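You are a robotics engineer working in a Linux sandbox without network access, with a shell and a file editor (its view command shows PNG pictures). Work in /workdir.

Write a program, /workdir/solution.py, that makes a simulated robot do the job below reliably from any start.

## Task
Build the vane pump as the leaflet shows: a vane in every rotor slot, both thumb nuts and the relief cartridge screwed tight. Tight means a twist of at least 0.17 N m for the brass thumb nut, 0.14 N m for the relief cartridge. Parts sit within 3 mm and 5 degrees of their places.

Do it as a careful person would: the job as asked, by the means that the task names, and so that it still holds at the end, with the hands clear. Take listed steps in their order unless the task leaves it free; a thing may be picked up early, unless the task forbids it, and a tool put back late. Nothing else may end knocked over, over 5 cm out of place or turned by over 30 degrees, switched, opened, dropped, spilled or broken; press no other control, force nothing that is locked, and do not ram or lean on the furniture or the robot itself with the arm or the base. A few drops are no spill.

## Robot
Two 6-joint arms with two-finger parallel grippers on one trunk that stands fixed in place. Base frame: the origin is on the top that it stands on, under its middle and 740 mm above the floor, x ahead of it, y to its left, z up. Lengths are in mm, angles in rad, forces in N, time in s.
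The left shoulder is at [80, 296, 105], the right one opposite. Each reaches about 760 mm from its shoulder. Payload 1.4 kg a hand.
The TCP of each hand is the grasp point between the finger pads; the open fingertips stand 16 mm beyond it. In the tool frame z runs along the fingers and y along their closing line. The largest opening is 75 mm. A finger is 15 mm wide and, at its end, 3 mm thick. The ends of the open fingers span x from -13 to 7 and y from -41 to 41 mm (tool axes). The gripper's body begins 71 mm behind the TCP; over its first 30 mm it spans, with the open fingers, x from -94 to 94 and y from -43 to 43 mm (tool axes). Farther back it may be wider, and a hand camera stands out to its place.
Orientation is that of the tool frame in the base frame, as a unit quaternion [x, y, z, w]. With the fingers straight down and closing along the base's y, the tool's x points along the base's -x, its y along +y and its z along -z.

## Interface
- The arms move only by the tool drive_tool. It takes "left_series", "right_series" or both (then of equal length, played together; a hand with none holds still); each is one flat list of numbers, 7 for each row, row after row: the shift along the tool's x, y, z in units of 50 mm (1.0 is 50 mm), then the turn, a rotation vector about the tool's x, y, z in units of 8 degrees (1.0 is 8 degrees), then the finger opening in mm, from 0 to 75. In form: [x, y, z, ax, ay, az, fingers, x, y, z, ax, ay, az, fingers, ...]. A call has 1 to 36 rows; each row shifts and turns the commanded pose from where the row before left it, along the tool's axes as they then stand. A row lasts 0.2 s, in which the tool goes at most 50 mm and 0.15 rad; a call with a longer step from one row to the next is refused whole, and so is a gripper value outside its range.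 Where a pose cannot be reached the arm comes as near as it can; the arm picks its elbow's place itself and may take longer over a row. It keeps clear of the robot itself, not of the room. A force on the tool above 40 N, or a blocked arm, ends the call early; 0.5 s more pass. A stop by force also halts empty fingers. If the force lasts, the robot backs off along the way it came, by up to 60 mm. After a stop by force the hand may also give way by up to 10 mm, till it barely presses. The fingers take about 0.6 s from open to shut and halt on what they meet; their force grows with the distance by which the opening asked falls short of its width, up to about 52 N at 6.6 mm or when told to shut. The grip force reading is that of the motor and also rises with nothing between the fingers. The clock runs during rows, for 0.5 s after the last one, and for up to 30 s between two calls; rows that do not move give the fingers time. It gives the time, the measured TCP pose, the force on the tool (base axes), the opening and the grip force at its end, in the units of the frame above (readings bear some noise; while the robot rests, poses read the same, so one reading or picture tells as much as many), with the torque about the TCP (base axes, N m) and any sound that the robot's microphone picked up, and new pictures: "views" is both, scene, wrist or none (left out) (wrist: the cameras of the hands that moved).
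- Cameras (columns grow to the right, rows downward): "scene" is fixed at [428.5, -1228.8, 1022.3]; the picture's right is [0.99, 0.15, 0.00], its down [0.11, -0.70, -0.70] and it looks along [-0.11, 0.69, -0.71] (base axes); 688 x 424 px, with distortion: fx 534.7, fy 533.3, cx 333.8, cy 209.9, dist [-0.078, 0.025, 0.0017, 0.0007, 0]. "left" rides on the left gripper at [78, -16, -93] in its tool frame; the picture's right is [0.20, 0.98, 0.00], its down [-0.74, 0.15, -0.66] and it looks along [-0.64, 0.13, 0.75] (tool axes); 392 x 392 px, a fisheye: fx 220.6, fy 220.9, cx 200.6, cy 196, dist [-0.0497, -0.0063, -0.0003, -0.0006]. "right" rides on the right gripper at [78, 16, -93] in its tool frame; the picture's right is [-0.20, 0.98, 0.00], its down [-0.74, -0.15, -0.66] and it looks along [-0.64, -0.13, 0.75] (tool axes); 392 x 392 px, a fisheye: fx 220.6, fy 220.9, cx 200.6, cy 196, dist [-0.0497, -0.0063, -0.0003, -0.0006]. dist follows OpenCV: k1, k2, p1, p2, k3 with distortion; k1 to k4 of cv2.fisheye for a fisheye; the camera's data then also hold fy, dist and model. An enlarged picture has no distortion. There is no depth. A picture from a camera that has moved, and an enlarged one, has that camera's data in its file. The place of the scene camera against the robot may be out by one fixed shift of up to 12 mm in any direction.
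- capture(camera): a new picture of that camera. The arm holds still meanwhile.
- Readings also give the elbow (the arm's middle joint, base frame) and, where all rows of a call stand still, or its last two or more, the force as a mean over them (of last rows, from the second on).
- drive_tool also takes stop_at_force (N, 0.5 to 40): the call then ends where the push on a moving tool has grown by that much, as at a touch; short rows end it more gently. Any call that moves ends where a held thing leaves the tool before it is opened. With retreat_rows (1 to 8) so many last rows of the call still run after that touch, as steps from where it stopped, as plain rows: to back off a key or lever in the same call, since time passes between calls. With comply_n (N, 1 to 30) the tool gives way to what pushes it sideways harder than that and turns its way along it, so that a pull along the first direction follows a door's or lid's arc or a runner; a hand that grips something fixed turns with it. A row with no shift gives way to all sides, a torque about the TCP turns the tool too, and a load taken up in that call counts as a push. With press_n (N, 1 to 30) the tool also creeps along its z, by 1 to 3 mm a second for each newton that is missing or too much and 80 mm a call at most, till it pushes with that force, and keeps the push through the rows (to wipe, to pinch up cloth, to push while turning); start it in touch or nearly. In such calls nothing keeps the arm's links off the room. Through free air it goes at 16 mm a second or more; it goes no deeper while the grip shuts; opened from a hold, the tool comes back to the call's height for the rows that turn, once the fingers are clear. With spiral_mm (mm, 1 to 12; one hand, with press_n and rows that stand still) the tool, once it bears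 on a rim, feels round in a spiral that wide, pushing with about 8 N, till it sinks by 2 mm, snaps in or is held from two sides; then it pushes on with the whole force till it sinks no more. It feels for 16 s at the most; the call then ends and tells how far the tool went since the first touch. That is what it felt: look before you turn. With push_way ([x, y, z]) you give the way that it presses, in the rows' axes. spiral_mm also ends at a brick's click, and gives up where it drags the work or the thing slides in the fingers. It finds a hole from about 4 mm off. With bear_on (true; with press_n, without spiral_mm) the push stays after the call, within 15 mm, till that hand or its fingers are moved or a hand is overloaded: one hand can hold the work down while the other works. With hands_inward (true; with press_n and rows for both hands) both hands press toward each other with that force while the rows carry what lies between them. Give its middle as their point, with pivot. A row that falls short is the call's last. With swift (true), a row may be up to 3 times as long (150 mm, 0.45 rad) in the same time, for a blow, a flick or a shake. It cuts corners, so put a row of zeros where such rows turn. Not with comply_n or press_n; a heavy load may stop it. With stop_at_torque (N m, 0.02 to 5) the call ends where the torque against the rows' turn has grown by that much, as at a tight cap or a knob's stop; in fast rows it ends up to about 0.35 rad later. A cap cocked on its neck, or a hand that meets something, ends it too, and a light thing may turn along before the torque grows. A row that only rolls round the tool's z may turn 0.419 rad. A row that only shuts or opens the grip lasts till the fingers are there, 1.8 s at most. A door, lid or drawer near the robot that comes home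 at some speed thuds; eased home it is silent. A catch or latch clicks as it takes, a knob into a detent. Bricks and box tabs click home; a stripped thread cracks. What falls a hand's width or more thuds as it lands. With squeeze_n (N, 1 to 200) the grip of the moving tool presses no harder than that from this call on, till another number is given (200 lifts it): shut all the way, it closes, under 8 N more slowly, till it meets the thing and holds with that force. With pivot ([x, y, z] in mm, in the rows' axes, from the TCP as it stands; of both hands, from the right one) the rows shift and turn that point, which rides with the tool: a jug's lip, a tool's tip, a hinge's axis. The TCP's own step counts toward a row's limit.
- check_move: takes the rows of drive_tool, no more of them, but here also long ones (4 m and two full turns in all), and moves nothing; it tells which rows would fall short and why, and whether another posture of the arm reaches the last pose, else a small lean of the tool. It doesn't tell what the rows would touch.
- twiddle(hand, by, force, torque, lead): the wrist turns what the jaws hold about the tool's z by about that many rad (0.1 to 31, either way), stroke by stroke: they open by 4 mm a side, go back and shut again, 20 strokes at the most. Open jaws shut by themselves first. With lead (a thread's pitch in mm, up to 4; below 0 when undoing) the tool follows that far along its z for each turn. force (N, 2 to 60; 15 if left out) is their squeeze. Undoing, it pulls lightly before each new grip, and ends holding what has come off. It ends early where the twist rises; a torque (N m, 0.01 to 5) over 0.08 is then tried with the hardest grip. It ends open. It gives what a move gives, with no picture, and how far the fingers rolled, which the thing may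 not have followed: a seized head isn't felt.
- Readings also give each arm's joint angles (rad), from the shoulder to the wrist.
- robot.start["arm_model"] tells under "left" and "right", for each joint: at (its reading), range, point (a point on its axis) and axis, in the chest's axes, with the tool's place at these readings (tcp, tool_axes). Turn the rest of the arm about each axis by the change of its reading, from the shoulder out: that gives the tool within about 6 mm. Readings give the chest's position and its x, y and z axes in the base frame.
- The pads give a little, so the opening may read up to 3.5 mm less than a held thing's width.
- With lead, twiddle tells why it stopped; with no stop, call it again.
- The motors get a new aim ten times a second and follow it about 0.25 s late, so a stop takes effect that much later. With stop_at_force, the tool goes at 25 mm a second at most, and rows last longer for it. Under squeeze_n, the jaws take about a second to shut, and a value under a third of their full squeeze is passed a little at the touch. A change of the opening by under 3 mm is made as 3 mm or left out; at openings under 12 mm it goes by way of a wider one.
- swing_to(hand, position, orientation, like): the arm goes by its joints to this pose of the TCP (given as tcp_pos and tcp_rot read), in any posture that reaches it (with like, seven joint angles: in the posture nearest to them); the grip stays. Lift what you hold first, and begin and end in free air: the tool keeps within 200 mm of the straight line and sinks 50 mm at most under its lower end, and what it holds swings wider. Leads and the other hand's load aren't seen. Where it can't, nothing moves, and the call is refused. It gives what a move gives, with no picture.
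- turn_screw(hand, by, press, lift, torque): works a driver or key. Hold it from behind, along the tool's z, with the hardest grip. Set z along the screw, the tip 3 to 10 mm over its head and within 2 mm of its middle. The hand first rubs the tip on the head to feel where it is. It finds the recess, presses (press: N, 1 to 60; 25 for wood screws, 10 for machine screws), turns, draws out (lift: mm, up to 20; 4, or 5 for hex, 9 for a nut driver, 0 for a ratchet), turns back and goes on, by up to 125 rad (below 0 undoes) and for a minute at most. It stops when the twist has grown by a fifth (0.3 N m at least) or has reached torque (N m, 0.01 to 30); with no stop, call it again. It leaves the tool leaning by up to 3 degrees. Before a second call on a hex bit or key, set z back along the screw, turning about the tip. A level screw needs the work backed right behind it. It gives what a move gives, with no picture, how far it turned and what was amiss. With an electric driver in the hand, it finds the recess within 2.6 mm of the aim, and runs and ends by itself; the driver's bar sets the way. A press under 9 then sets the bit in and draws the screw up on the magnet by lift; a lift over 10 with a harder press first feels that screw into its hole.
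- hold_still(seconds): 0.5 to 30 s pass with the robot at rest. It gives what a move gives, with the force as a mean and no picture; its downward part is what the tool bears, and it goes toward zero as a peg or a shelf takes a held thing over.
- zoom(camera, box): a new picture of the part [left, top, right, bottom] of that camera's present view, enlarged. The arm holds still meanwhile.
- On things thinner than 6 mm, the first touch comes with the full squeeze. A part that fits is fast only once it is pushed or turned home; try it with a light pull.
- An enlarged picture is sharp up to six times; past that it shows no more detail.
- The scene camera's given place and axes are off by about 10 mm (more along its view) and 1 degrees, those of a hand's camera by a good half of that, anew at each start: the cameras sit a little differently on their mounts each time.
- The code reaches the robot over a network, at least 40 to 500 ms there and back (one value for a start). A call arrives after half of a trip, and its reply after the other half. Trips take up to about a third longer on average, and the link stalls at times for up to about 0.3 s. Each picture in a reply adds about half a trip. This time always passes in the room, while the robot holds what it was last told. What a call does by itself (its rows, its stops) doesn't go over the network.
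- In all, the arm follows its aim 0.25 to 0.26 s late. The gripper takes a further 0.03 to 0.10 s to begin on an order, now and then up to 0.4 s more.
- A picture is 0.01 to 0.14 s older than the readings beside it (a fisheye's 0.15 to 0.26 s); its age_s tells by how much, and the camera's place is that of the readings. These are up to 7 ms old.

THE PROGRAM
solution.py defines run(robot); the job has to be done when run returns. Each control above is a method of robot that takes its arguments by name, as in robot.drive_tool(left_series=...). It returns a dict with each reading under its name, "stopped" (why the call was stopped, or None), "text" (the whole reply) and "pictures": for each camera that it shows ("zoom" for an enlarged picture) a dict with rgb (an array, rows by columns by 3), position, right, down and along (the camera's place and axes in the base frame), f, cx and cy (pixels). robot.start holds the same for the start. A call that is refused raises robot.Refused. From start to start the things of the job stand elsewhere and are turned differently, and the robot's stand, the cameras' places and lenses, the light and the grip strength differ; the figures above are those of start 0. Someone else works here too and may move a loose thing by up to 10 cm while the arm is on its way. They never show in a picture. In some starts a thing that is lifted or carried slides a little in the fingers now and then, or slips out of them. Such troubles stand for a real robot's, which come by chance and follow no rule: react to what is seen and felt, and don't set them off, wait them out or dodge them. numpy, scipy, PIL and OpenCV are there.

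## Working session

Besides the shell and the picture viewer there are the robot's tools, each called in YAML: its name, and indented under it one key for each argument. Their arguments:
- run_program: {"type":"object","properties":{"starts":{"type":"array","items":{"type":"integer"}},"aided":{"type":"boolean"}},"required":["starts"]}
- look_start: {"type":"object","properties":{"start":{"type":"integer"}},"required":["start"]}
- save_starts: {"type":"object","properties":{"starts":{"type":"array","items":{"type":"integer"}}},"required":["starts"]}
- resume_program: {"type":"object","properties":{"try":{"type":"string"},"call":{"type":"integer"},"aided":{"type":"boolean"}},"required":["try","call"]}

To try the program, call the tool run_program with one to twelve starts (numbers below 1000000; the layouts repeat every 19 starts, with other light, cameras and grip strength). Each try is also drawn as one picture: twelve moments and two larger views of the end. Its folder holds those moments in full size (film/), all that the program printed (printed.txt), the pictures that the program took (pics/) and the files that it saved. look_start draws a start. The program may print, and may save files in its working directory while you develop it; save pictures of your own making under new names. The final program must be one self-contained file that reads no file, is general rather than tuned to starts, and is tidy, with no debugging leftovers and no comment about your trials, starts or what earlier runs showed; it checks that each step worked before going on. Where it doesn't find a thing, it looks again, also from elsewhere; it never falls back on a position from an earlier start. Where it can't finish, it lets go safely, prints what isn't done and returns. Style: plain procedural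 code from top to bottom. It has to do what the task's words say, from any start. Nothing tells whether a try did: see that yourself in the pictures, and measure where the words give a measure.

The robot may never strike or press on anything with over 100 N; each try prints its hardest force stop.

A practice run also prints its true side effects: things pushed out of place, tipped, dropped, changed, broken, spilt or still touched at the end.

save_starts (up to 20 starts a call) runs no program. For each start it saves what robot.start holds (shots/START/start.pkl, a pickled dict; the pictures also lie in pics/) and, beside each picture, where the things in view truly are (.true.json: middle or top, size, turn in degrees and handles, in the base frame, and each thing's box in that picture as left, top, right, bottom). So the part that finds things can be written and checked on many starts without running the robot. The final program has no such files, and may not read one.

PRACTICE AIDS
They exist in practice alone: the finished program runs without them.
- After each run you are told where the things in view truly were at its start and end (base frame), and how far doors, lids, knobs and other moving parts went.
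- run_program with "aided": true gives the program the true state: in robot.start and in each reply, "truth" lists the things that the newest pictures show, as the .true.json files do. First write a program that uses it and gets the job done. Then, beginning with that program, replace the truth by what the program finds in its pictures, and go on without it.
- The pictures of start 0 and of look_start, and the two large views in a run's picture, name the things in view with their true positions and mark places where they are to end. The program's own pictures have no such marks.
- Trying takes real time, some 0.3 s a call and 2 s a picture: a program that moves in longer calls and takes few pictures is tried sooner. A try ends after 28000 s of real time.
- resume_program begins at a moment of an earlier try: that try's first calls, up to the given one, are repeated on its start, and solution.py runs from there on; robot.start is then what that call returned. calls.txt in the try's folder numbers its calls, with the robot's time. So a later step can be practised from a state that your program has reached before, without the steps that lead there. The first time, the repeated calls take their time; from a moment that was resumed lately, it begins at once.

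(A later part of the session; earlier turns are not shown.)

```bash
cd /workdir; cat src/i_job.py src/j_screw.py; cat dev/run.py; cat solution.py; cat dev/dv.py dev/truth.py
```

```text
# ---------------------------------------------------------------- the steps of the job

CLOSE = (0.6, 1.8, 0.02, 0.014)  # how well a part is lined up: sideways, in height, in tilt and in turn


def loose(name):
    return [thing for thing in world.things if thing.kind.name == name and not thing.fitted]


def make_way(arm):
    """Parks the other arm, and lets this one learn its errors if it hasn't yet."""
    park(world.arms[arm is world.arms[0]])
    if arm.doubt > 10:
        calibrate_arm(arm)


def approach(arm, thing):
    """Makes sure where the thing is before the hand comes near it."""
    if thing.doubt + arm.doubt + 8 * (thing.seen_by not in (arm, None)) > 14:
        go_to_view(arm, thing.T[:3, 3], 230)
        sight_or_lose(arm, thing, 25 + thing.doubt, 0.2)


def fetch(arm, thing, seats, rise, tilts=TILTS):
    """Gets the thing into this arm's hand, by a grasp that serves for one of seats, and returns that seat."""
    onward = onward_grasps(arm, thing, seats, rise, tilts)
    for _ in range(3):
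        take = next(takes(arm, thing, thing.T, onward), None)
        if take:
            make_way(arm)
            approach(arm, thing)
            note('plan', thing.kind.name, 'tilt', 180 - tilt_of(take.G) / DEG, joints_for(arm, thing.T @ take.G), joints_for(arm, take.seat @ take.G))
            pick(arm, thing, take.G)
            return take.seat
        plan = plan_relay(arm, thing, onward)
        if plan is None:
            break
        _, mover, put = plan
        note('relay', thing.kind.name, mover.name, 'tilt', 180 - tilt_of(put.G) / DEG, joints_for(mover, thing.T @ put.G), put.seat[:3, 3])
        make_way(mover)
        approach(mover, thing)
        pick(mover, thing, put.G)
        set_down(mover, put.seat)
        if mover is not arm:
            park(mover)
    raise Trouble('no arm can fetch the ' + thing.kind.name)


def on_pump(arm, S):
    """A function that measures anew the place S of the pump's frame."""
    def place():
        T = sight_pump(arm)
        return (pump_pose() if T is None else T) @ S
    return place


def on_thing(arm, thing, S):
    def place():
        sight_thing(arm, thing, 4)
        return thing.T @ S
    return place


def carry_over(arm, seat, height):
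    travel(arm, joints_for(arm, shift(0, 0, height) @ seat @ inv(arm.held.in_hand)))
    sight_held(arm)


def insert(arm, place, entry, tolerance=CLOSE, tries=4):
    """Lowers the held thing from the height entry onto the seat that place() measures. Tells whether it got there."""
    depth = arm.held.kind.drop
    for _ in range(tries):
        seat = offer(arm, place, entry, tolerance)
        if height_over(arm, seat) < entry - 2.5:
            lower_to(arm, seat, depth or -1.5)
            note('lowered', twist(inv(seat) @ hand_pose(arm) @ arm.held.in_hand), world.reply[arm.name + '_contact_force'])
            if height_over(arm, seat) < depth + 2:
                return True
        lower_to(arm, seat, entry + 7)
        sight_held(arm)
    return False


def leave_fitted(arm, seat, rise):
    """Lets the held thing go and checks that it sits on its seat."""
    thing = arm.held
    let_go(arm, rise)
    thing.T, thing.rest, thing.fitted, thing.seen_by = seat, seat[2, 3], True, None
    sight_thing(arm, thing, 3)
    note('seated', twist(inv(seat) @ thing.T))


def stack(arm, kind, height, top, turns):
    """Puts a part on the pump at that height, over studs or shaft that reach up to top."""
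    thing = loose(kind.name)[0]
    seat = fetch(arm, thing, [pump_pose() @ shift(0, 0, height) @ rot_z(a) for a in turns], top - height + 12)
    S = inv(pump_pose()) @ seat
    S = shift(0, 0, height) @ rot_z(min(turns, key=lambda a: abs(wrap(a - yaw_of(S)))))
    carry_over(arm, pump_pose() @ S, top - height + 12)
    if not insert(arm, on_pump(arm, S), top - height):
        raise Trouble('the %s does not go on' % kind.name)
    leave_fitted(arm, pump_pose() @ S, 25 + (top - height) / 2)
    return thing


def fit_vane(arm, rotor, slots):
    """Puts a vane into one of the rotor's empty slots."""
    vanes = loose(VANE.name)
    in_slot = [[rot_z(k * PI / 4) @ shift(15.7) @ rot_z(a) for a in (0, PI)] for k in slots]
    onward = [onward_grasps(arm, vanes[0], [rotor.T @ S for S in both], 36, TILTS) for both in in_slot]
    best = [[next(takes(arm, vane, vane.T, grasps), None) for grasps in onward] for vane in vanes]
    prices = np.array([[take.price if take else 99 for take in row] for row in best])
    i, j = min(zip(*linear_sum_assignment(prices)), key=lambda pair: prices[pair])
    seat = fetch(arm, vanes[i], [rotor.T @ S for S in in_slot[j]], 36)
    S = min(in_slot[j], key=lambda S: norm(rotor.T @ S - seat))
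    carry_over(arm, rotor.T @ S, 36)
    if not insert(arm, on_thing(arm, rotor, S), 24, (0.55, 1.8, 0.02, 0.03)):
        raise Trouble('a vane does not go into its slot')
    leave_fitted(arm, rotor.T @ S, 25)
    slots.pop(j)


# ---------------------------------------------------------------- screwing
# The hand stands upright over the thing and turns it in strokes; its yaw falls as it tightens.

def hand_at(thing, yaw, sink=0.):
    return shift(*thing.T[:3, 3] - sink * UP) @ rot_z(yaw) @ grasps_of(thing.kind, (0,))[0].G


def stroke_yaws(arm, thing):
    """The yaws of the longest stroke for which the open hand has room."""
    room = room_for(arm, opening_for(thing.kind, 7), [thing], 0)
    best, run = [], []
    for yaw in np.arange(4 * PI, 0, -0.12):
        q = joints_for(arm, hand_at(thing, yaw))
        run = run + [yaw] if slack(arm, q) > 0.03 and gaps(arm, q, room).min() > 2 else []
        best = max(best, run, key=len)
    if len(best) < 10:
        raise Trouble('the hand has no room to turn the ' + thing.kind.name)
    return np.array(best)


def turn_through(arm, thing, yaws, sink=0., **options):
    return follow(arm, [joints_for(arm, hand_at(thing, yaw, sink)) for yaw in yaws], **options)


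def yaws_passed(arm, thing, yaws):
    now = yaw_of(hand_pose(arm) @ inv(hand_at(thing, 0)))
    return int(abs(wrap(yaws - now)).argmin())


def run_down(arm, thing, yaws):
    """Makes a stroke. Tells whether the thing came to bear."""
    try:
        turn_through(arm, thing, yaws, 1.5, stop_at_torque=0.1)
    except Trouble as trouble:
        note('stroke stopped', trouble, world.reply[arm.name + '_ft_torque'])
        return True
    note('stroke', world.reply[arm.name + '_ft_torque'], world.reply[arm.name + '_contact_force'])
    return world.reply[arm.name + '_ft_torque'][2] > 0.2


def open_round(arm, thing):
    send(arm, [arm.read + arm.bias])
    set_grip(arm, opening_for(thing.kind, 7))
    anchor(arm)


def turn_back(arm, thing, yaws, first):
    """Turns the open hand to the yaw number first, and centres it on the thing."""
    now = yaws_passed(arm, thing, yaws)
    turn_through(arm, thing, [*yaws[first:now][::-1], *yaws[now:first], yaws[first], yaws[first]])
    thing.T, thing.rest, thing.seen_by = levelled(thing.T, thing.T[2, 3]), None, arm
    sight_or_lose(arm, thing, 4)
    settle(arm, joints_for(arm, hand_at(thing, yaws[first])), (0, 0, 14), (1.3, 1.2, 0.03, 0.2), 4)


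def close_on(arm, thing, squeeze):
    send(arm, [arm.aim], 0, squeeze_n=squeeze)
    if abs(arm.width - thing.kind.width + 1) > 3:
        raise Trouble('the fingers did not close on the ' + thing.kind.name)


def twist_felt(arm, thing, yaw):
    return turn_through(arm, thing, [yaw] * 2)[arm.name + '_ft_torque'][2]


def tighten(arm, thing, yaw):
    """Turns on by small steps with the hardest grip. Returns the twist that was reached, less the joint's friction."""
    friction = np.mean([twist_felt(arm, thing, yaw - step) for step in (0.04, 0.07, 0.1)])
    close_on(arm, thing, 200)
    felt = []
    for step in np.arange(0.13, 0.9, 0.035):
        felt.append(twist_felt(arm, thing, yaw - step) - friction)
        if len(felt) > 2 and np.mean(felt[-3:]) > 1.8 * thing.kind.tight:
            break
    note('tighten', friction, np.array(felt))
    return np.mean(felt[-3:])


def screw_home(arm, thing, yaws):
    """With the open hand round the thing, runs it down and tightens it."""
    rolls = [abs(joints_for(arm, hand_at(thing, yaw))[5] - 0.4) for yaw in yaws[:-8]]
    easy, bears = int(np.argmin(rolls)), False
    for _ in range(int(60 / np.ptp(yaws)) + 4):
        turn_back(arm, thing, yaws, easy if bears else 0)
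        if bears:
            tight, bears = tighten(arm, thing, yaws[easy]) > 1.3 * thing.kind.tight, False
        else:
            close_on(arm, thing, 30)
            tight, bears = False, run_down(arm, thing, yaws[1:])
        open_round(arm, thing)
        if tight:
            return
    raise Trouble('the %s does not get tight' % thing.kind.name)
# shared by development programs
import sys,os,glob,pickle,time,json,traceback
for _f in sorted(glob.glob('/workdir/src/*.py')): exec(compile(open(_f).read(),_f,'exec'),globals())
np.set_printoptions(precision=2,suppress=True,linewidth=220)
START=int(os.getcwd().split('start')[-1].split('_')[0]) if 'start' in os.getcwd() else -1
_log=open('log.txt','w') if START>=0 else sys.stdout
def log(*a): print('%6.1f'%getattr(world,'reply',{}).get('clock',0),*a,file=_log,flush=True)
KEEP=[];REC=[];NV=[0]
def pack(view): return dict(rgb=cv2.imencode('.png',view.rgb)[1],T=view.T,f=view.f,centre=view.centre)
def keep(tag,view,arm,**kw):
    NV[0]+=1
    with open('keep.pkl','ab') as f:
        pickle.dump(dict(tag=tag,n=NV[0],view=pack(view),h=arm.name,hand=hand_pose(arm),read=arm.read,play=arm.play,mount=arm.mount,width=arm.width,belief=world.belief,
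          things=[(t.kind.name,t.T,t.doubt) for t in world.things],truth=world.reply.get('truth'),clock=world.reply['clock'],**kw),f)
def dump(**kw): pickle.dump(dict(rec=REC,**kw),open('data.pkl','wb'))
def truthT(t): return pose([t['centre'][0],t['centre'][1],t['foot_top_z'][0]],(0,0,t['yaw']*DEG))
def dt(A,B): return twist(inv(A)@B)*[1,1,1,57.3,57.3,57.3]
def note(tag,*a):
    if tag=='first':
        sights,pumps,leaflets=a
        log('pumps',[('%.2f'%p.score,int(p.length),p.T[:3,3].round(),round(yaw_of(p.T)/DEG)) for p in pumps])
        log('leafs',[('%.2f'%p.score,int(p.length),p.T[:3,3].round(),round(yaw_of(p.T)/DEG)) for p in leaflets])
        for (v,_),arm in zip(sights,world.arms+world.arms): keep('first',v,arm)
    elif len(a)==4 and hasattr(a[1],'rgb'):
        arm,view,found,T=a
        keep(tag,view,arm,T=found.T,T0=T,score=found.score)
        log('#%d'%NV[0],tag,arm.name[0],'f%d'%view.f,'score %.2f'%found.score,'len %d'%found.length,dt(T,found.T))
    else: log(tag,*a)
_send=send
def send(arm,aims,grip=None,**o):
    r0,a0=arm.read,arm.aim
    r=_send(arm,aims,grip,**o)
    REC.append(dict(h=arm.name,a0=a0,aims=np.array(aims),r0=r0,r1=arm.read,heading=arm.heading,clock=r['clock'],o=o,F=r[arm.name+'_contact_force'],held=arm.held is not None))
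    if r['stopped']: log('STOPPED',r['stopped'])
    return r
def start_things(n):
    out={}
    for f in glob.glob(f'/workdir/shots/{n%19}/pics/*.true.json'):
        for t in json.load(open(f))['things']: out[(t['name'],tuple(t.get('centre',t.get('top',[]))))]=t
    return list(out.values())
def guarded(body):
    def run(robot):
        try: body(robot)
        except Exception: log(traceback.format_exc());print(traceback.format_exc()[-700:])
        log('cpu',time.process_time());dump()
    return run
class Counting:
    def __init__(s,robot,n=0): s.r=robot;s.n=n;s.start=robot.start;s.Refused=robot.Refused
    def __getattr__(s,k):
        f=getattr(s.r,k)
        def g(**kw):
            s.n+=1
            return f(**kw)
        return g
ALLK={k:v for k,v in globals().items() if isinstance(v,Record) and hasattr(v,'blocks')}
class Pk(pickle.Pickler):
    def persistent_id(s,o):
        if isinstance(o,Counting): return 'robot'
        if isinstance(o,Record):
            for k,v in ALLK.items():
                if o is v: return k
def checkpoint(name,**kw):
    with open(f'ck_{name}.pkl','wb') as f: Pk(f).dump((vars(world),world.robot.n,kw))
    log('CHECKPOINT',name,'call',world.robot.n)
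def restore(robot,path):
    class Un(pickle.Unpickler):
        def persistent_load(s,k): return robot if k=='robot' else ALLK[k]
    w,robot.n,kw=Un(open('/workdir/runs/'+path,'rb')).load()
    vars(world).update(w);log('restored',robot.start['clock'],world.reply['clock'])
    return Record(**kw)
def guarded(body):
    def run(robot):
        try: body(Counting(robot))
        except Exception: log(traceback.format_exc());print(traceback.format_exc()[-500:])
        log('cpu',time.process_time());dump()
    return run
def from_truth():
    names={'plate':PLATE,'rotor':ROTOR,'cam ring':RING,'pump vane':VANE,'vane holder':HOLDER,'cover':COVER,'nut':NUT}
    for t in start_things(START):
        for key,kind in names.items():
            if key in t['name']: new_thing(kind,truthT(t),12)
        if t['name']=='relief cartridge': new_thing(LYING_CARTRIDGE,pose(t['centre'],(0,0,t['yaw']*DEG+PI))@shift(12),12)
    for t in world.things:
        if t.kind is VANE: t.holder=([h for h in world.things if h.kind is HOLDER]+[None])[0]
        if t.kind is HOLDER: t.doubt=5
def truth_of(name): return [(t['centre'],t['yaw'],t['tilt']) for t in world.reply.get('truth',{}).get('things',[]) if name in t['name']] if isinstance(world.reply.get('truth'),dict) else [(t['centre'],t['yaw'],t['tilt']) for t in world.reply.get('truth') or [] if name in t['name']]
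exec(open('/workdir/dev/run.py').read())
def body(robot):
    prepare(robot)
    find_pump_and_leaflet()
    arms=sorted(world.arms,key=lambda a:norm(a.base-world.pump.T[:3,3]))
    make_way(arms[0])
    sight_leaflet(arms[0])
    for arm in arms:
        if any(missing(kind) for kind,*_ in SOUGHT):
            make_way(arm);survey(arm)
            log('SURVEY',arm.name,[kind.name for kind,*_ in SOUGHT if missing(kind)],len(loose('vane')))
    pickle.dump([(t.kind.name,t.T,t.doubt) for t in world.things],open('found.pkl','wb'))
    checkpoint('found')
run=guarded(body)
# development helpers: loads the source modules into one namespace
import sys,glob,pickle,time
sys.path.insert(0,'/workdir')
for _f in sorted(glob.glob('/workdir/src/*.py')): exec(compile(open(_f).read(),_f,'exec'),globals())
from mont import mont
from scipy.spatial.transform import Rotation as Rot
np.set_printoptions(precision=2,suppress=True,linewidth=200)
def cam0(c):
    T=np.eye(4);T[:3,:3]=Rot.from_matrix(np.c_[c['right'],c['down'],c['along']]).as_matrix();T[:3,3]=c['position'];return T
def rd(r,h):
    T=np.eye(4);T[:3,:3]=Rot.from_quat(r[h+'_tcp_rot']).as_matrix();T[:3,3]=r[h+'_tcp_pos'];return T
def V(s): return make_view(s['pic'],cam0(s['pic']))
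def draw(view,items,screens=(),up=2,crop=None):
    im=cv2.resize(view.rgb,None,fx=up,fy=up,interpolation=cv2.INTER_CUBIC)
    for k,(shape,T) in enumerate(items):
        rows=seen_edges(view.T[:3,3],shape,T,screens)
        for u in project(view,moved(T,rows[:,:3])):
            u=(u+0.5)*up-0.5
            if 0<=u[0]<im.shape[1]-1 and 0<=u[1]<im.shape[0]-1:
                im[int(u[1]):int(u[1])+2,int(u[0]):int(u[0])+2]=[(255,0,255),(255,255,0),(0,255,255)][k%3]
    return im
def rect(view,T,half,z,grain):
    v=Record(rgb=view.rgb,T=inv(T)@view.T,f=view.f,centre=view.centre)
    return top_view(v,np.zeros(2),half,z,grain)[0]
def load(n): return pickle.load(open(f'/workdir/runs/{n}/data.pkl','rb'))
def truthT(t):
    return pose([t['centre'][0],t['centre'][1],t['foot_top_z'][0]],(0,0,t['yaw']*DEG))

def fitdims(build,P,free,obs,spread=(5,5,8,.1,.1,.1),widths=(3,2,1.5,1.2,1,.8,.7,.7,.6,.6),sig=1.0,verbose=True):
    """obs: list of Record(views,T,screens,[arg],[spread],[anchor]); build(P,arg)->shape"""
    P=dict(P);P0=dict(P);n=len(free)
    for w in widths:
        cache={}
        def shapes(arg):
            if arg not in cache:
                s=build(P,arg);ds=[]
                for k in free:
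                    Q=dict(P);Q[k]+=1e-3;e=build(Q,arg).edges
                    ds.append((cKDTree(np.c_[e[:,:3],abs(unit(e[:,3:6]))]),e))
                cache[arg]=(s,ds)
            return cache[arg]
        data=[]
        for o in obs:
            terms=[]
            for v in o.views:
                s,ds=shapes(getattr(v,'arg',getattr(o,'arg',None)))
                rows=seen_edges(v.T[:3,3],s,o.T,o.screens)
                rows=rows[in_picture(v,project(v,moved(o.T,rows[:,:3])))]
                if not len(rows): continue
                p=pair_edges(v,rows,o.T,3*w+1)
                K=[]
                for tree,e in ds:
                    dist,j=tree.query(np.c_[rows[:,:3],abs(unit(rows[:,3:6]))])
                    K.append(((e[j,:3]-rows[:,:3])*p.J[:,:3]).sum(1)/1e-3*(dist<0.05))
                p.K=np.array(K).reshape(n,len(rows)).T;terms.append(p)
            data.append(terms)
        dP=np.zeros(n);steps=[np.zeros(6) for o in obs]
        for _ in range(8):
            A=np.eye(n)/sig**2;b=-np.array([P[k]-P0[k] for k in free])/sig**2;keep=[]
            for o,terms,x in zip(obs,data,steps):
                pr=np.diag(1/np.array(getattr(o,'spread',spread),float)**2)
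                H=pr.copy();B=np.zeros((6,n));g=np.zeros(6);fo=0;L=1e-6
                if hasattr(o,'anchor'): g=g-pr@twist(inv(o.anchor)@o.T)
                for p in terms:
                    J,K=p.J,p.K;mv=J@x+K@dP;wt=pair_weights(p,mv,w)/w**2/5
                    fo+=pair_weights(p,mv,.6).sum();L+=p.length.sum()
                    W=np.bincount(p.row,wt,len(J));y=np.bincount(p.row,wt*p.offset,len(J))
                    H+=(J.T*W)@J;B+=(J.T*W)@K;g+=J.T@y;A+=(K.T*W)@K;b+=K.T@y
                o.score=fo/L;Hi=inv(H)
                A-=B.T@Hi@B;b-=B.T@Hi@g;keep.append((Hi,B,g))
            dP=np.linalg.solve(A,b);steps=[Hi@(g-B@dP) for Hi,B,g in keep]
        for k,x in zip(free,dP): P[k]+=x
        for o,x in zip(obs,steps): o.T=o.T@pose(x[:3],x[3:])
    if verbose: print('score %.3f'%np.mean([o.score for o in obs]),' '.join('%s=%.2f(%.2f)'%(k,P[k],s) for k,s in zip(free,np.sqrt(np.diag(inv(A))))))
    return P
def cloud(obs,z,box,grain,fold=False):
    """edge points of all views, back-projected on the level z of the shape; box=(x0,x1,y0,y1)"""
    W=int((box[1]-box[0])/grain);H=int((box[3]-box[2])/grain);acc=np.zeros((H,W),np.float32)
    for o in obs:
        for v in o.views:
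            e=picture_edges(v);C=inv(o.T)@v.T
            d=np.c_[(e.uv-v.centre)/v.f,np.ones(len(e.uv))]@C[:3,:3].T
            p=C[:2,3]+d[:,:2]*(z-C[2,3])/d[:,2:]
            if fold: p=abs(p)
            i=((p[:,0]-box[0])/grain).astype(int);j=((box[3]-p[:,1])/grain).astype(int)
            k=(i>=0)&(i<W)&(j>=0)&(j<H);np.add.at(acc,(j[k],i[k]),e.clear[k])
    acc=cv2.GaussianBlur(acc,(0,0),1.0);g=255-(np.clip(acc/np.percentile(acc,99.7),0,1)**.7*255).astype(np.uint8)
    im=np.dstack([g]*3).copy()
    for x in range(int(np.ceil(box[0])),int(box[1])+1):
        i=min(int((x-box[0])/grain),W-1)
        if x%5==0: im[::3,i]=(255,0,0);cv2.putText(im,str(x),(i+2,12),0,.4,(0,0,255))
        else: im[::12,i]=(0,160,255)
    for y in range(int(np.ceil(box[2])),int(box[3])+1):
        j=min(int((box[3]-y)/grain),H-1)
        if y%5==0: im[j,::3]=(255,0,0);cv2.putText(im,str(y),(2,j-2),0,.4,(0,0,255))
        else: im[j,::12]=(0,160,255)
    return im
import json
def startview(n,cam='scene',scale=1.0):
    st=pickle.load(open(f'/workdir/shots/{n}/start.pkl','rb'));c=st['pictures'][cam]
    K=np.array([[c['f'],0,c['cx']],[0,c['fy'],c['cy']],[0,0,1]]);H,W=c['rgb'].shape[:2]
    f=c['f']*scale*(1 if cam=='scene' else .7);N=np.array([[f,0,W*scale/2],[0,f,H*scale/2],[0,0,1]]);sz=(int(W*scale),int(H*scale))
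    m=(cv2.initUndistortRectifyMap if cam=='scene' else cv2.fisheye.initUndistortRectifyMap)(K,np.array(c['dist'],float),np.eye(3),N,sz,cv2.CV_32FC1)
    return make_view(dict(rgb=cv2.remap(c['rgb'],*m,cv2.INTER_CUBIC),f=f,cx=N[0,2],cy=N[1,2]),cam0(c))
def things(n):
    out={}
    for f in glob.glob(f'/workdir/shots/{n}/pics/*.true.json'):
        for t in json.load(open(f))['things']: out[(t['name'],tuple(t.get('centre',t.get('top',[]))))]=t
    return list(out.values())
def kept(run):
    out=[]
    with open(glob.glob(f'/workdir/runs/{run}/keep.pkl')[0] if '/' not in run else run+'/keep.pkl','rb') as f:
        while True:
            try: d=pickle.load(f)
            except EOFError: break
            v=d['view'];d['view']=Record(rgb=cv2.imdecode(v['rgb'],1),T=v['T'],f=v['f'],centre=v['centre'],edges=None);out.append(Record(**d))
    return out
KINDS={k.name:k for k in (PUMP,LEAFLET,HOLDER,PLATE,ROTOR,RING,VANE,COVER,NUT,CARTRIDGE)}
def dt(A,B): return twist(inv(A)@B)*[1,1,1,57.3,57.3,57.3]
EXTRA={0:[('vane holder',503.5,-397,-51)],3:[('vane holder',514,-435,-66)],6:[('brass thumb nut',120,-177,120)],8:[('slotted rotor',87,124,128)],9:[('vane holder',212,-285,-76)],
11:[('vane holder',170,67,-165)],13:[('brass thumb nut',532,-437,130)],16:[('vane holder',157,29,-128)],18:[('vane holder',487,-428,-47)]}
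NAMES={'plate':'port plate','rotor':'rotor','cam ring':'cam ring','pump vane':'vane','vane holder':'vane holder','cover':'cover','nut':'thumb nut','relief':'relief cartridge','cartridge holder':'cartridge holder'}
def true_list(n):
    n%=19;out=[(t['name'],*t['centre'][:2],t['yaw']) for t in things(n) if 'centre' in t]+EXTRA.get(n,[])
    out=[([v for k,v in NAMES.items() if k in o[0]]+[None])[:1]+list(o[1:]) for o in out]
    if not any(o[0]=='cartridge holder' for o in out):
        out.append(['cartridge holder',*{1:(365,-425),2:(365,-425),9:(365,-425),10:(365,-425),11:(170,-134),16:(170,-134),6:(0,0)}.get(n,(629,-325)),0])
    return [o for o in out if o[0]]
```

View /workdir/start0/pics/000_scene.png

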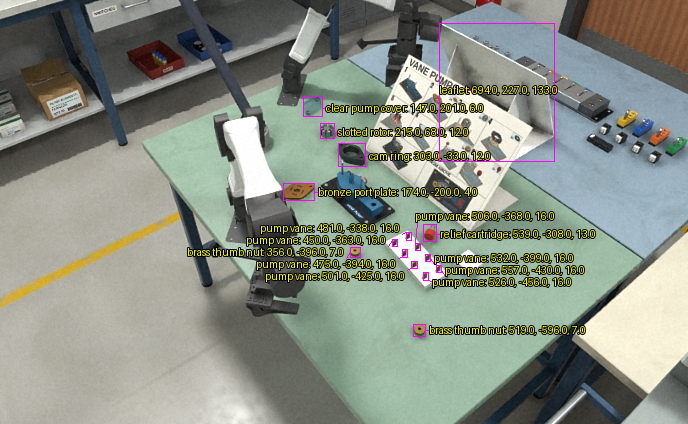

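```bash
cd /workdir; ls runs | tr '\n' ' '; echo; cat dev/t20.py dev/t21.py; cat runs/020_start*/log.txt | tail -70
```

```text
002_start1 003_start1 004_start1 005_start12 005_start17 005_start5 005_start8 006_start1 006_start10 006_start18 006_start2 006_start4 006_start9 007_start1 007_start10 007_start4 008_start3 008_start9 009_start1 009_start10 010_start1 010_start16 010_start7 011_start1 012_start1 012_start10 013_start10 013_start17 013_start7 014_start1 015_start12 015_start2 015_start4 016_start12 017_start2 018_start12 019_start2 020_start2 021_start19 021_start20 021_start22 021_start25 021_start26 021_start27 021_start28 021_start30 021_start32 021_start35 021_start37 
# offline feasibility of all carries
exec(open('/workdir/dev/dv.py').read())
def setup(n):
    st=pickle.load(open(f'/workdir/shots/{n}/start.pkl','rb'))
    world.things=[];world.belief=np.zeros(21);world.arms=[new_arm('left',1,st),new_arm('right',-1,st)];take_reading(st)
    for a in world.arms: a.read=a.aim=tucked(a.side*.5);a.play*=0
    names={'plate':PLATE,'rotor':ROTOR,'cam ring':RING,'pump vane':VANE,'vane holder':HOLDER,'cover':COVER,'nut':NUT}
    for t in things(n):
        for key,kind in names.items():
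            if key in t['name']: new_thing(kind,truthT(t),2)
        if t['name']=='relief cartridge': new_thing(LYING_CARTRIDGE,pose(t['centre'],(0,0,t['yaw']*DEG+PI))@shift(12),2)
    for t in world.things:
        if t.kind is VANE: t.holder=([h for h in world.things if h.kind is HOLDER]+[None])[0]
if __name__=='__main__':
    print(set(t['name'] for n in range(19) for t in things(n)))
    print([t for t in things(7) if 'cartridge' in t['name'] or 'body' in t['name'] or 'leaf' in t['name']])
exec(open('/workdir/dev/t20.py').read().split("if __name__")[0])
PL=pickle.load(open('/workdir/dev/pl.pkl','rb'))
PL[7]=(pose((322,-180,0),(0,0,-45*DEG)),pose((523,-108,0),(0,0,-36*DEG)))
PL[16]=PL[11]
def tl(G): return round(180-tilt_of(G)/DEG)
for n in ([int(a) for a in sys.argv[1:]] or sorted(PL)):
    setup(n);t0=time.time()
    P=levelled(PL[n][0]);world.pump=new_thing(PUMP,P,0);world.leaflet=new_thing(LEAFLET,levelled(PL[n][1]),12)
    arm=min(world.arms,key=lambda a:norm(a.base-P[:3,3]));out=[]
    def part(k): return [t for t in world.things if t.kind is k and not t.fitted]
    def go(thing,seats,entry,tilts=TILTS):
        seats=[P@S@inv(thing.kind.turned) for S in seats]
        onward=onward_grasps(arm,thing,seats,entry+12,tilts)
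        c=next(takes(arm,thing,thing.T,onward),None)
        if c is None:
            r=plan_relay(arm,thing,onward)
            if r is None: out.append(thing.kind.name[:4]+':NONE%s'%thing.T[:2,3]);thing.fitted=True;return
            c=next(takes(arm,thing,r[2].seat,onward))
            out.append('%s:%s%d>%d'%(thing.kind.name.split()[-1][:4],r[1].name[0].upper(),tl(r[2].G),tl(c.G)))
        else: out.append('%s:%d'%(thing.kind.name.split()[-1][:4] if thing.kind is not VANE else 'v',tl(c.G)))
        thing.T=c.seat;thing.fitted=True;thing.doubt=0
    go(part(PLATE)[0],[shift(0,0,BODY_TOP)@rot_z(a) for a in (0,PI)],STUD_TOP-BODY_TOP)
    if part(ROTOR): go(part(ROTOR)[0],[shift(0,0,PLATE_TOP)@rot_z(a*PI/2) for a in range(4)],SHAFT_TOP-PLATE_TOP)
    go(part(RING)[0],[shift(0,0,PLATE_TOP)@rot_z(a) for a in (0,PI)],STUD_TOP-PLATE_TOP)
    for k,v in enumerate(part(VANE)): go(v,[rot_z(k*PI/4)@shift(15.5,0,PLATE_TOP)@rot_z(a) for a in (0,PI)],24)
    go(part(COVER)[0],[shift(0,0,RING_TOP)@rot_z(a) for a in (0,PI)],STUD_TOP-RING_TOP)
    for x,t in zip((-40,40),part(NUT)): go(t,[shift(x,0,STUD_TOP-2)@rot_z(a*PI/6) for a in range(12)],2,(0,))
    go(part(LYING_CARTRIDGE)[0],[shift(PORT_X,0,PORT_TOP-5)@rot_z(a*PI/8) for a in range(16)],5)
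    print(n,' '.join(out),'%.0fs'%(time.time()-t0),flush=True)
 388.2 restored 388.2 388.2
 397.4 stroke stopped the right arm was stopped: stopped in row 15 (right hand): the torque grew by the amount asked; the commanded pose is now the measured one [-0.07, 0.08, 0.06]
 398.9 pull 0.8701401205640593 [6.3, 3.9, -1.1]
 400.3 pull 0.42592722743262357 [1.9, 2.1, -3.0]
 401.8 back 0.1743733700702137 [-2.3, -0.6, -0.5]
 405.9    truth [([295.0, -120.0, 101.0], 172.0, 0)] z 93.95476135255369
 405.9 yaws 9.086370614359195 4.8863706143592225
 413.5 #1 thumb nut r f1462 score 0.49 len 3176 [ 1.45  0.59  0.51 -0.03 -0.03  9.98]
 433.2 stroke [-0.03, -0.16, 0.05] [3.8, 1.6, 1.0]
 437.3    truth [([295.0, -120.0, 100.0], -67.0, 0)] z 94.46091549155366
 446.6 #2 thumb nut r f1462 score 0.50 len 3093 [-0.66 -0.43 -0.43 -0.06  0.14  1.32]
 464.7 stroke [0.08, -0.1, 0.05] [3.5, 2.2, 0.6]
 468.8    truth [([295.0, -120.0, 99.0], 53.0, 0)] z 94.03401326781344
 478.3 #3 thumb nut r f1462 score 0.48 len 3120 [-1.   -0.7  -0.61 -0.1   0.11  0.72]
 498.0 stroke [0.06, -0.21, 0.03] [3.8, -0.1, 0.3]
 502.1    truth [([295.0, -120.0, 99.0], 173.0, 0)] z 93.42817247765475
 511.3 #4 thumb nut r f1462 score 0.51 len 3113 [ 1.38  0.26 -1.   -0.12  0.03 -1.  ]
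 528.0 stroke [0.11, -0.21, 0.07] [3.3, 0.6, 1.0]
 532.1    truth [([295.0, -120.0, 98.0], -66.0, 0)] z 92.42998242295342
 541.6 #5 thumb nut r f1462 score 0.48 len 3240 [-0.75 -0.46 -0.85 -0.11 -0.06  1.54]
 555.5 stroke [0.14, -0.12, 0.07] [3.8, 0.5, 1.1]
 559.5    truth [([295.0, -120.0, 97.0], 53.0, 0)] z 91.58038922491276
 568.8 #6 thumb nut r f1462 score 0.49 len 3237 [ 1.08  0.93 -0.39 -0.01 -0.03 14.16]
 583.8 stroke [0.07, -0.24, 0.05] [3.9, 0.3, 0.7]
 587.8    truth [([295.0, -120.0, 97.0], 174.0, 0)] z 91.19407262106401
 597.1 #7 thumb nut r f1462 score 0.50 len 3125 [-0.5  -0.41 -0.75 -0.12  0.08  0.6 ]
 612.0 stroke [-0.07, -0.05, 0.07] [3.1, 2.7, 1.3]
 616.0    truth [([295.0, -120.0, 96.0], -64.0, 0)] z 90.442966000567
 625.6 #8 thumb nut r f1462 score 0.49 len 3148 [-1.14  0.02 -0.79 -0.11  0.02  2.1 ]
 641.1 stroke [-0.06, 0.02, 0.06] [4.5, 0.6, 1.4]
 645.2    truth [([295.0, -120.0, 95.0], 56.0, 0)] z 89.65032896424954
 654.5 #9 thumb nut r f1462 score 0.48 len 3163 [ 1.26  0.33 -0.45 -0.08  0.04 -0.27]
 669.7 stroke stopped the right arm was stopped: stopped in row 27 (right hand): the torque grew by the amount asked; the commanded pose is now the measured one [-0.02, 0.0, -0.02]
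 673.8    truth [([295.0, -120.0, 95.0], -114.0, 0)] z 89.19781500851953
 677.6 #10 thumb nut r f1462 score 0.52 len 3248 [-1.79  0.9  -0.23 -0.06  0.21 10.57]
 696.0 tighten 0.05333333333333334 [0.18 0.13 0.22 0.18 0.23 0.23 0.22 0.24 0.28 0.31 0.36]
 700.1    truth [([295.0, -120.0, 95.0], -132.0, 0)] z 88.96797126828649
 700.1 CHECKPOINT tight call 389
 704.0 #11 thumb nut r f1462 score 0.50 len 3112 [-0.29 -1.13 -0.37 -0.29  0.13 -3.45]
 735.9 tighten 0.03666666666666667 [0.23 0.29 0.31 0.38 0.37 0.39 0.44 0.41 0.47 0.44 0.4  0.38 0.35 0.33 0.27 0.24 0.25 0.29 0.33 0.41 0.47 0.53]
 735.9 clock: 735.9
left_tcp_pos: [217.7, 388.4, 210.4]
left_tcp_rot: [-0.24, 0.953, 0.044, 0.177]
left_contact_force: [0.5, -0.8, -0.3]
left_ft_torque: [-0.02, 0.0, 0.03]
left_width: 75.1
left_gripper_force
 739.9    truth [([295.0, -120.0, 95.0], -144.0, 0)] z 88.59355939199423
 739.9 cpu 7.256329327
```

```bash
cd /workdir; ls runs/019_start2 runs/016_start12 runs/015_start2; tail -40 runs/019_start2/log.txt | cut -c1-220; echo ------; tail -45 runs/016_start12/log.txt | cut -c1-220
```

```text
runs/015_start2:
calls.txt
ck_cover.pkl
ck_nut.pkl
ck_ring.pkl
data.pkl
film
film.png
keep.pkl
log.txt
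pics
printed.txt
solution.py

runs/016_start12:
calls.txt
ck_s3.pkl
ck_s5.pkl
ck_s7.pkl
data.pkl
film
film.png
keep.pkl
log.txt
pics
printed.txt
solution.py

runs/019_start2:
calls.txt
data.pkl
film
film.png
log.txt
printed.txt
solution.py
 388.2 restored 388.2 388.2
 388.2 Traceback (most recent call last):
  File "<string>", line 73, in run
  File "solution.py", line 14, in body
    yaws=stroke_yaws(arm,thing)
  File "/workdir/src/j_screw.py", line 19, in stroke_yaws
    raise Trouble('the hand has no room to turn the ' + thing.kind.name)
<run_path>.Trouble: the hand has no room to turn the thumb nut

 388.2 cpu 0.821465285
------
 159.2 [([387.0, -182.0, 44.0], -89.0, 0, [23.0, 65.0])]
 171.7 #1 relief cartridge r f1259 score 0.56 len 2774 [-0.89  0.39 -0.48  0.19  0.19  4.87]
 180.6  half F [6.9, 1.5, 1.9] Tq [0.14, 0.07, 0.11] lag [ -6. -25.  20. -17. -11. -30.] w 25.1 12.6 []
 184.6 stroke 0 z -0.48 F [5.0, -0.3, 0.4] Tq [0.06, -0.08, 0.1] lag [  4. -26.  19. -17.  -2. -33.] w 25.1 12.6 [] [([387.0, -182.0, 43.0], 101.0, 0, [22.0, 64.0])]
 194.5 #2 relief cartridge r f1235 score 0.55 len 2680 [ 0.97  0.19  0.34  0.2   0.03 -2.97]
 208.2  half F [6.0, 1.3, 2.2] Tq [0.14, 0.07, 0.07] lag [ -5. -24.  23. -23. -13. -32.] w 24.8 12.2 []
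 212.2 stroke 1 z -0.14 F [4.6, -0.2, 1.2] Tq [0.11, -0.13, 0.11] lag [  6. -28.  27. -31.  -4. -34.] w 24.8 12.6 [] [([387.0, -182.0, 42.0], -70.0, 0, [21.0, 63.0])]
 222.6 #3 relief cartridge r f1232 score 0.56 len 2747 [-0.27  0.03 -1.36  0.15 -0.07  5.47]
 237.6  half F [3.5, 1.7, 1.8] Tq [0.13, -0.15, 0.06] lag [ -5. -24.  26. -28. -13. -25.] w 24.8 12.6 []
 241.6 stroke 2 z -1.49 F [2.7, -0.1, 1.0] Tq [0.01, -0.25, 0.12] lag [  6. -29.  30. -31.  -7. -42.] w 25.1 12.8 [] [([387.0, -182.0, 42.0], 122.0, 0, [21.0, 63.0])]
 251.6 #4 relief cartridge r f1228 score 0.55 len 2764 [-0.3  -0.18 -0.23  0.18 -0.08 -0.06]
 267.8  half F [6.2, 1.7, 3.6] Tq [0.03, 0.16, 0.06] lag [ -3. -27.  37. -34. -14. -32.] w 24.6 14.5 []
 271.9 stroke 3 z -1.73 F [3.4, -0.7, 2.1] Tq [0.08, -0.14, 0.07] lag [ 10. -27.  34. -38.  -9. -37.] w 24.8 14.4 [] [([387.0, -182.0, 41.0], -48.0, 0, [20.0, 62.0])]
 271.9 CHECKPOINT s3 call 137
 281.9 #5 relief cartridge r f1240 score 0.54 len 2470 [-0.09  0.2  -1.03  0.11  0.01  9.78]
 298.1  half F [5.8, 1.0, 2.5] Tq [0.11, 0.01, 0.09] lag [ -1. -29.  40. -29. -16. -35.] w 25.1 11.6 []
 302.1 stroke 4 z -2.76 F [3.2, -0.9, 2.0] Tq [0.12, -0.14, 0.1] lag [ 13. -27.  34. -40.  -4. -41.] w 25.1 13.0 [] [([387.0, -182.0, 40.0], 143.0, 0, [19.0, 61.0])]
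 312.4 #6 relief cartridge r f1225 score 0.55 len 2779 [ 0.11 -0.19 -0.42  0.18 -0.    2.72]
 328.6  half F [5.7, 2.0, 2.2] Tq [0.14, -0.1, 0.07] lag [ -3. -38.  49. -49. -20. -37.] w 24.8 12.4 []
 332.6 stroke 5 z -3.18 F [4.3, -0.6, 2.4] Tq [0.04, -0.1, 0.06] lag [ 12. -37.  43. -43. -18. -52.] w 24.8 12.0 [] [([387.0, -182.0, 40.0], -26.0, 0, [19.0, 61.0])]
 332.6 CHECKPOINT s5 call 169
 342.6 #7 relief cartridge r f1262 score 0.56 len 2485 [-0.35  0.24 -0.31  0.19  0.01 -3.97]
 358.7  half F [5.4, 2.4, 2.8] Tq [0.0, 0.05, 0.15] lag [ -2. -35.  50. -40. -14. -44.] w 25.1 10.1 []
 362.7 stroke 6 z -3.49 F [3.8, -0.7, 2.4] Tq [0.0, -0.16, 0.3] lag [  9. -33.  46. -45.   1. -70.] w 24.8 15.1 [] [([387.0, -182.0, 39.0], -89.0, 0, [18.0, 60.0])]
 372.8 #8 relief cartridge r f1242 score 0.56 len 2763 [ 0.63 -0.17 -0.51  0.1  -0.06  4.63]
 389.0  half F [5.3, 1.1, 2.7] Tq [0.05, 0.04, 0.21] lag [ -3. -47.  64. -52. -18. -52.] w 25.1 12.1 []
 393.0 stroke 7 z -4.00 F [3.9, -1.0, 1.7] Tq [0.03, -0.11, 0.23] lag [ 14. -34.  40. -42.  -4. -67.] w 25.1 12.4 [] [([387.0, -182.0, 39.0], -89.0, 0, [18.0, 60.0])]
 393.0 CHECKPOINT s7 call 201
 403.2 #9 relief cartridge r f1240 score 0.55 len 2773 [-0.14  0.14 -0.2   0.16 -0.04  4.39]
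 419.2  half F [6.0, 3.2, 2.4] Tq [0.03, 0.09, 0.26] lag [ -2. -50.  65. -54. -18. -53.] w 25.1 11.9 []
 425.8 Traceback (most recent call last):
  File "<string>", line 73, in run
  File "solution.py", line 50, in body
    turn(yaws[n:],-1.3,-1.6);log('stroke',k,'z %.2f'%(p[2]-z0),*state(arm),tr(arm,name))
    ~~~~^^^^^^^^^^^^^^^^^^^^
  File "solution.py", line 32, in turn
    return follow(arm,[joints_for(arm,Tof(a,dz)) for a,dz in zip(yaws,np.linspace(dz0,dz1,len(yaws)))],**o)
  File "/workdir/src/e_plan.py", line 167, in follow
    return send(arm, aims, grip, **options)
  File "<string>", line 32, in send
  File "/workdir/src/d_arm.py", line 139, in send
    raise Trouble('the %s arm was stopped: %s' % (arm.name, reply['stopped']))
<run_path>.Trouble: the right arm was stopped: stopped in row 15 (right hand): the held thing left the tool; the commanded pose is now the measured one

 425.8 cpu 6.042756206
```

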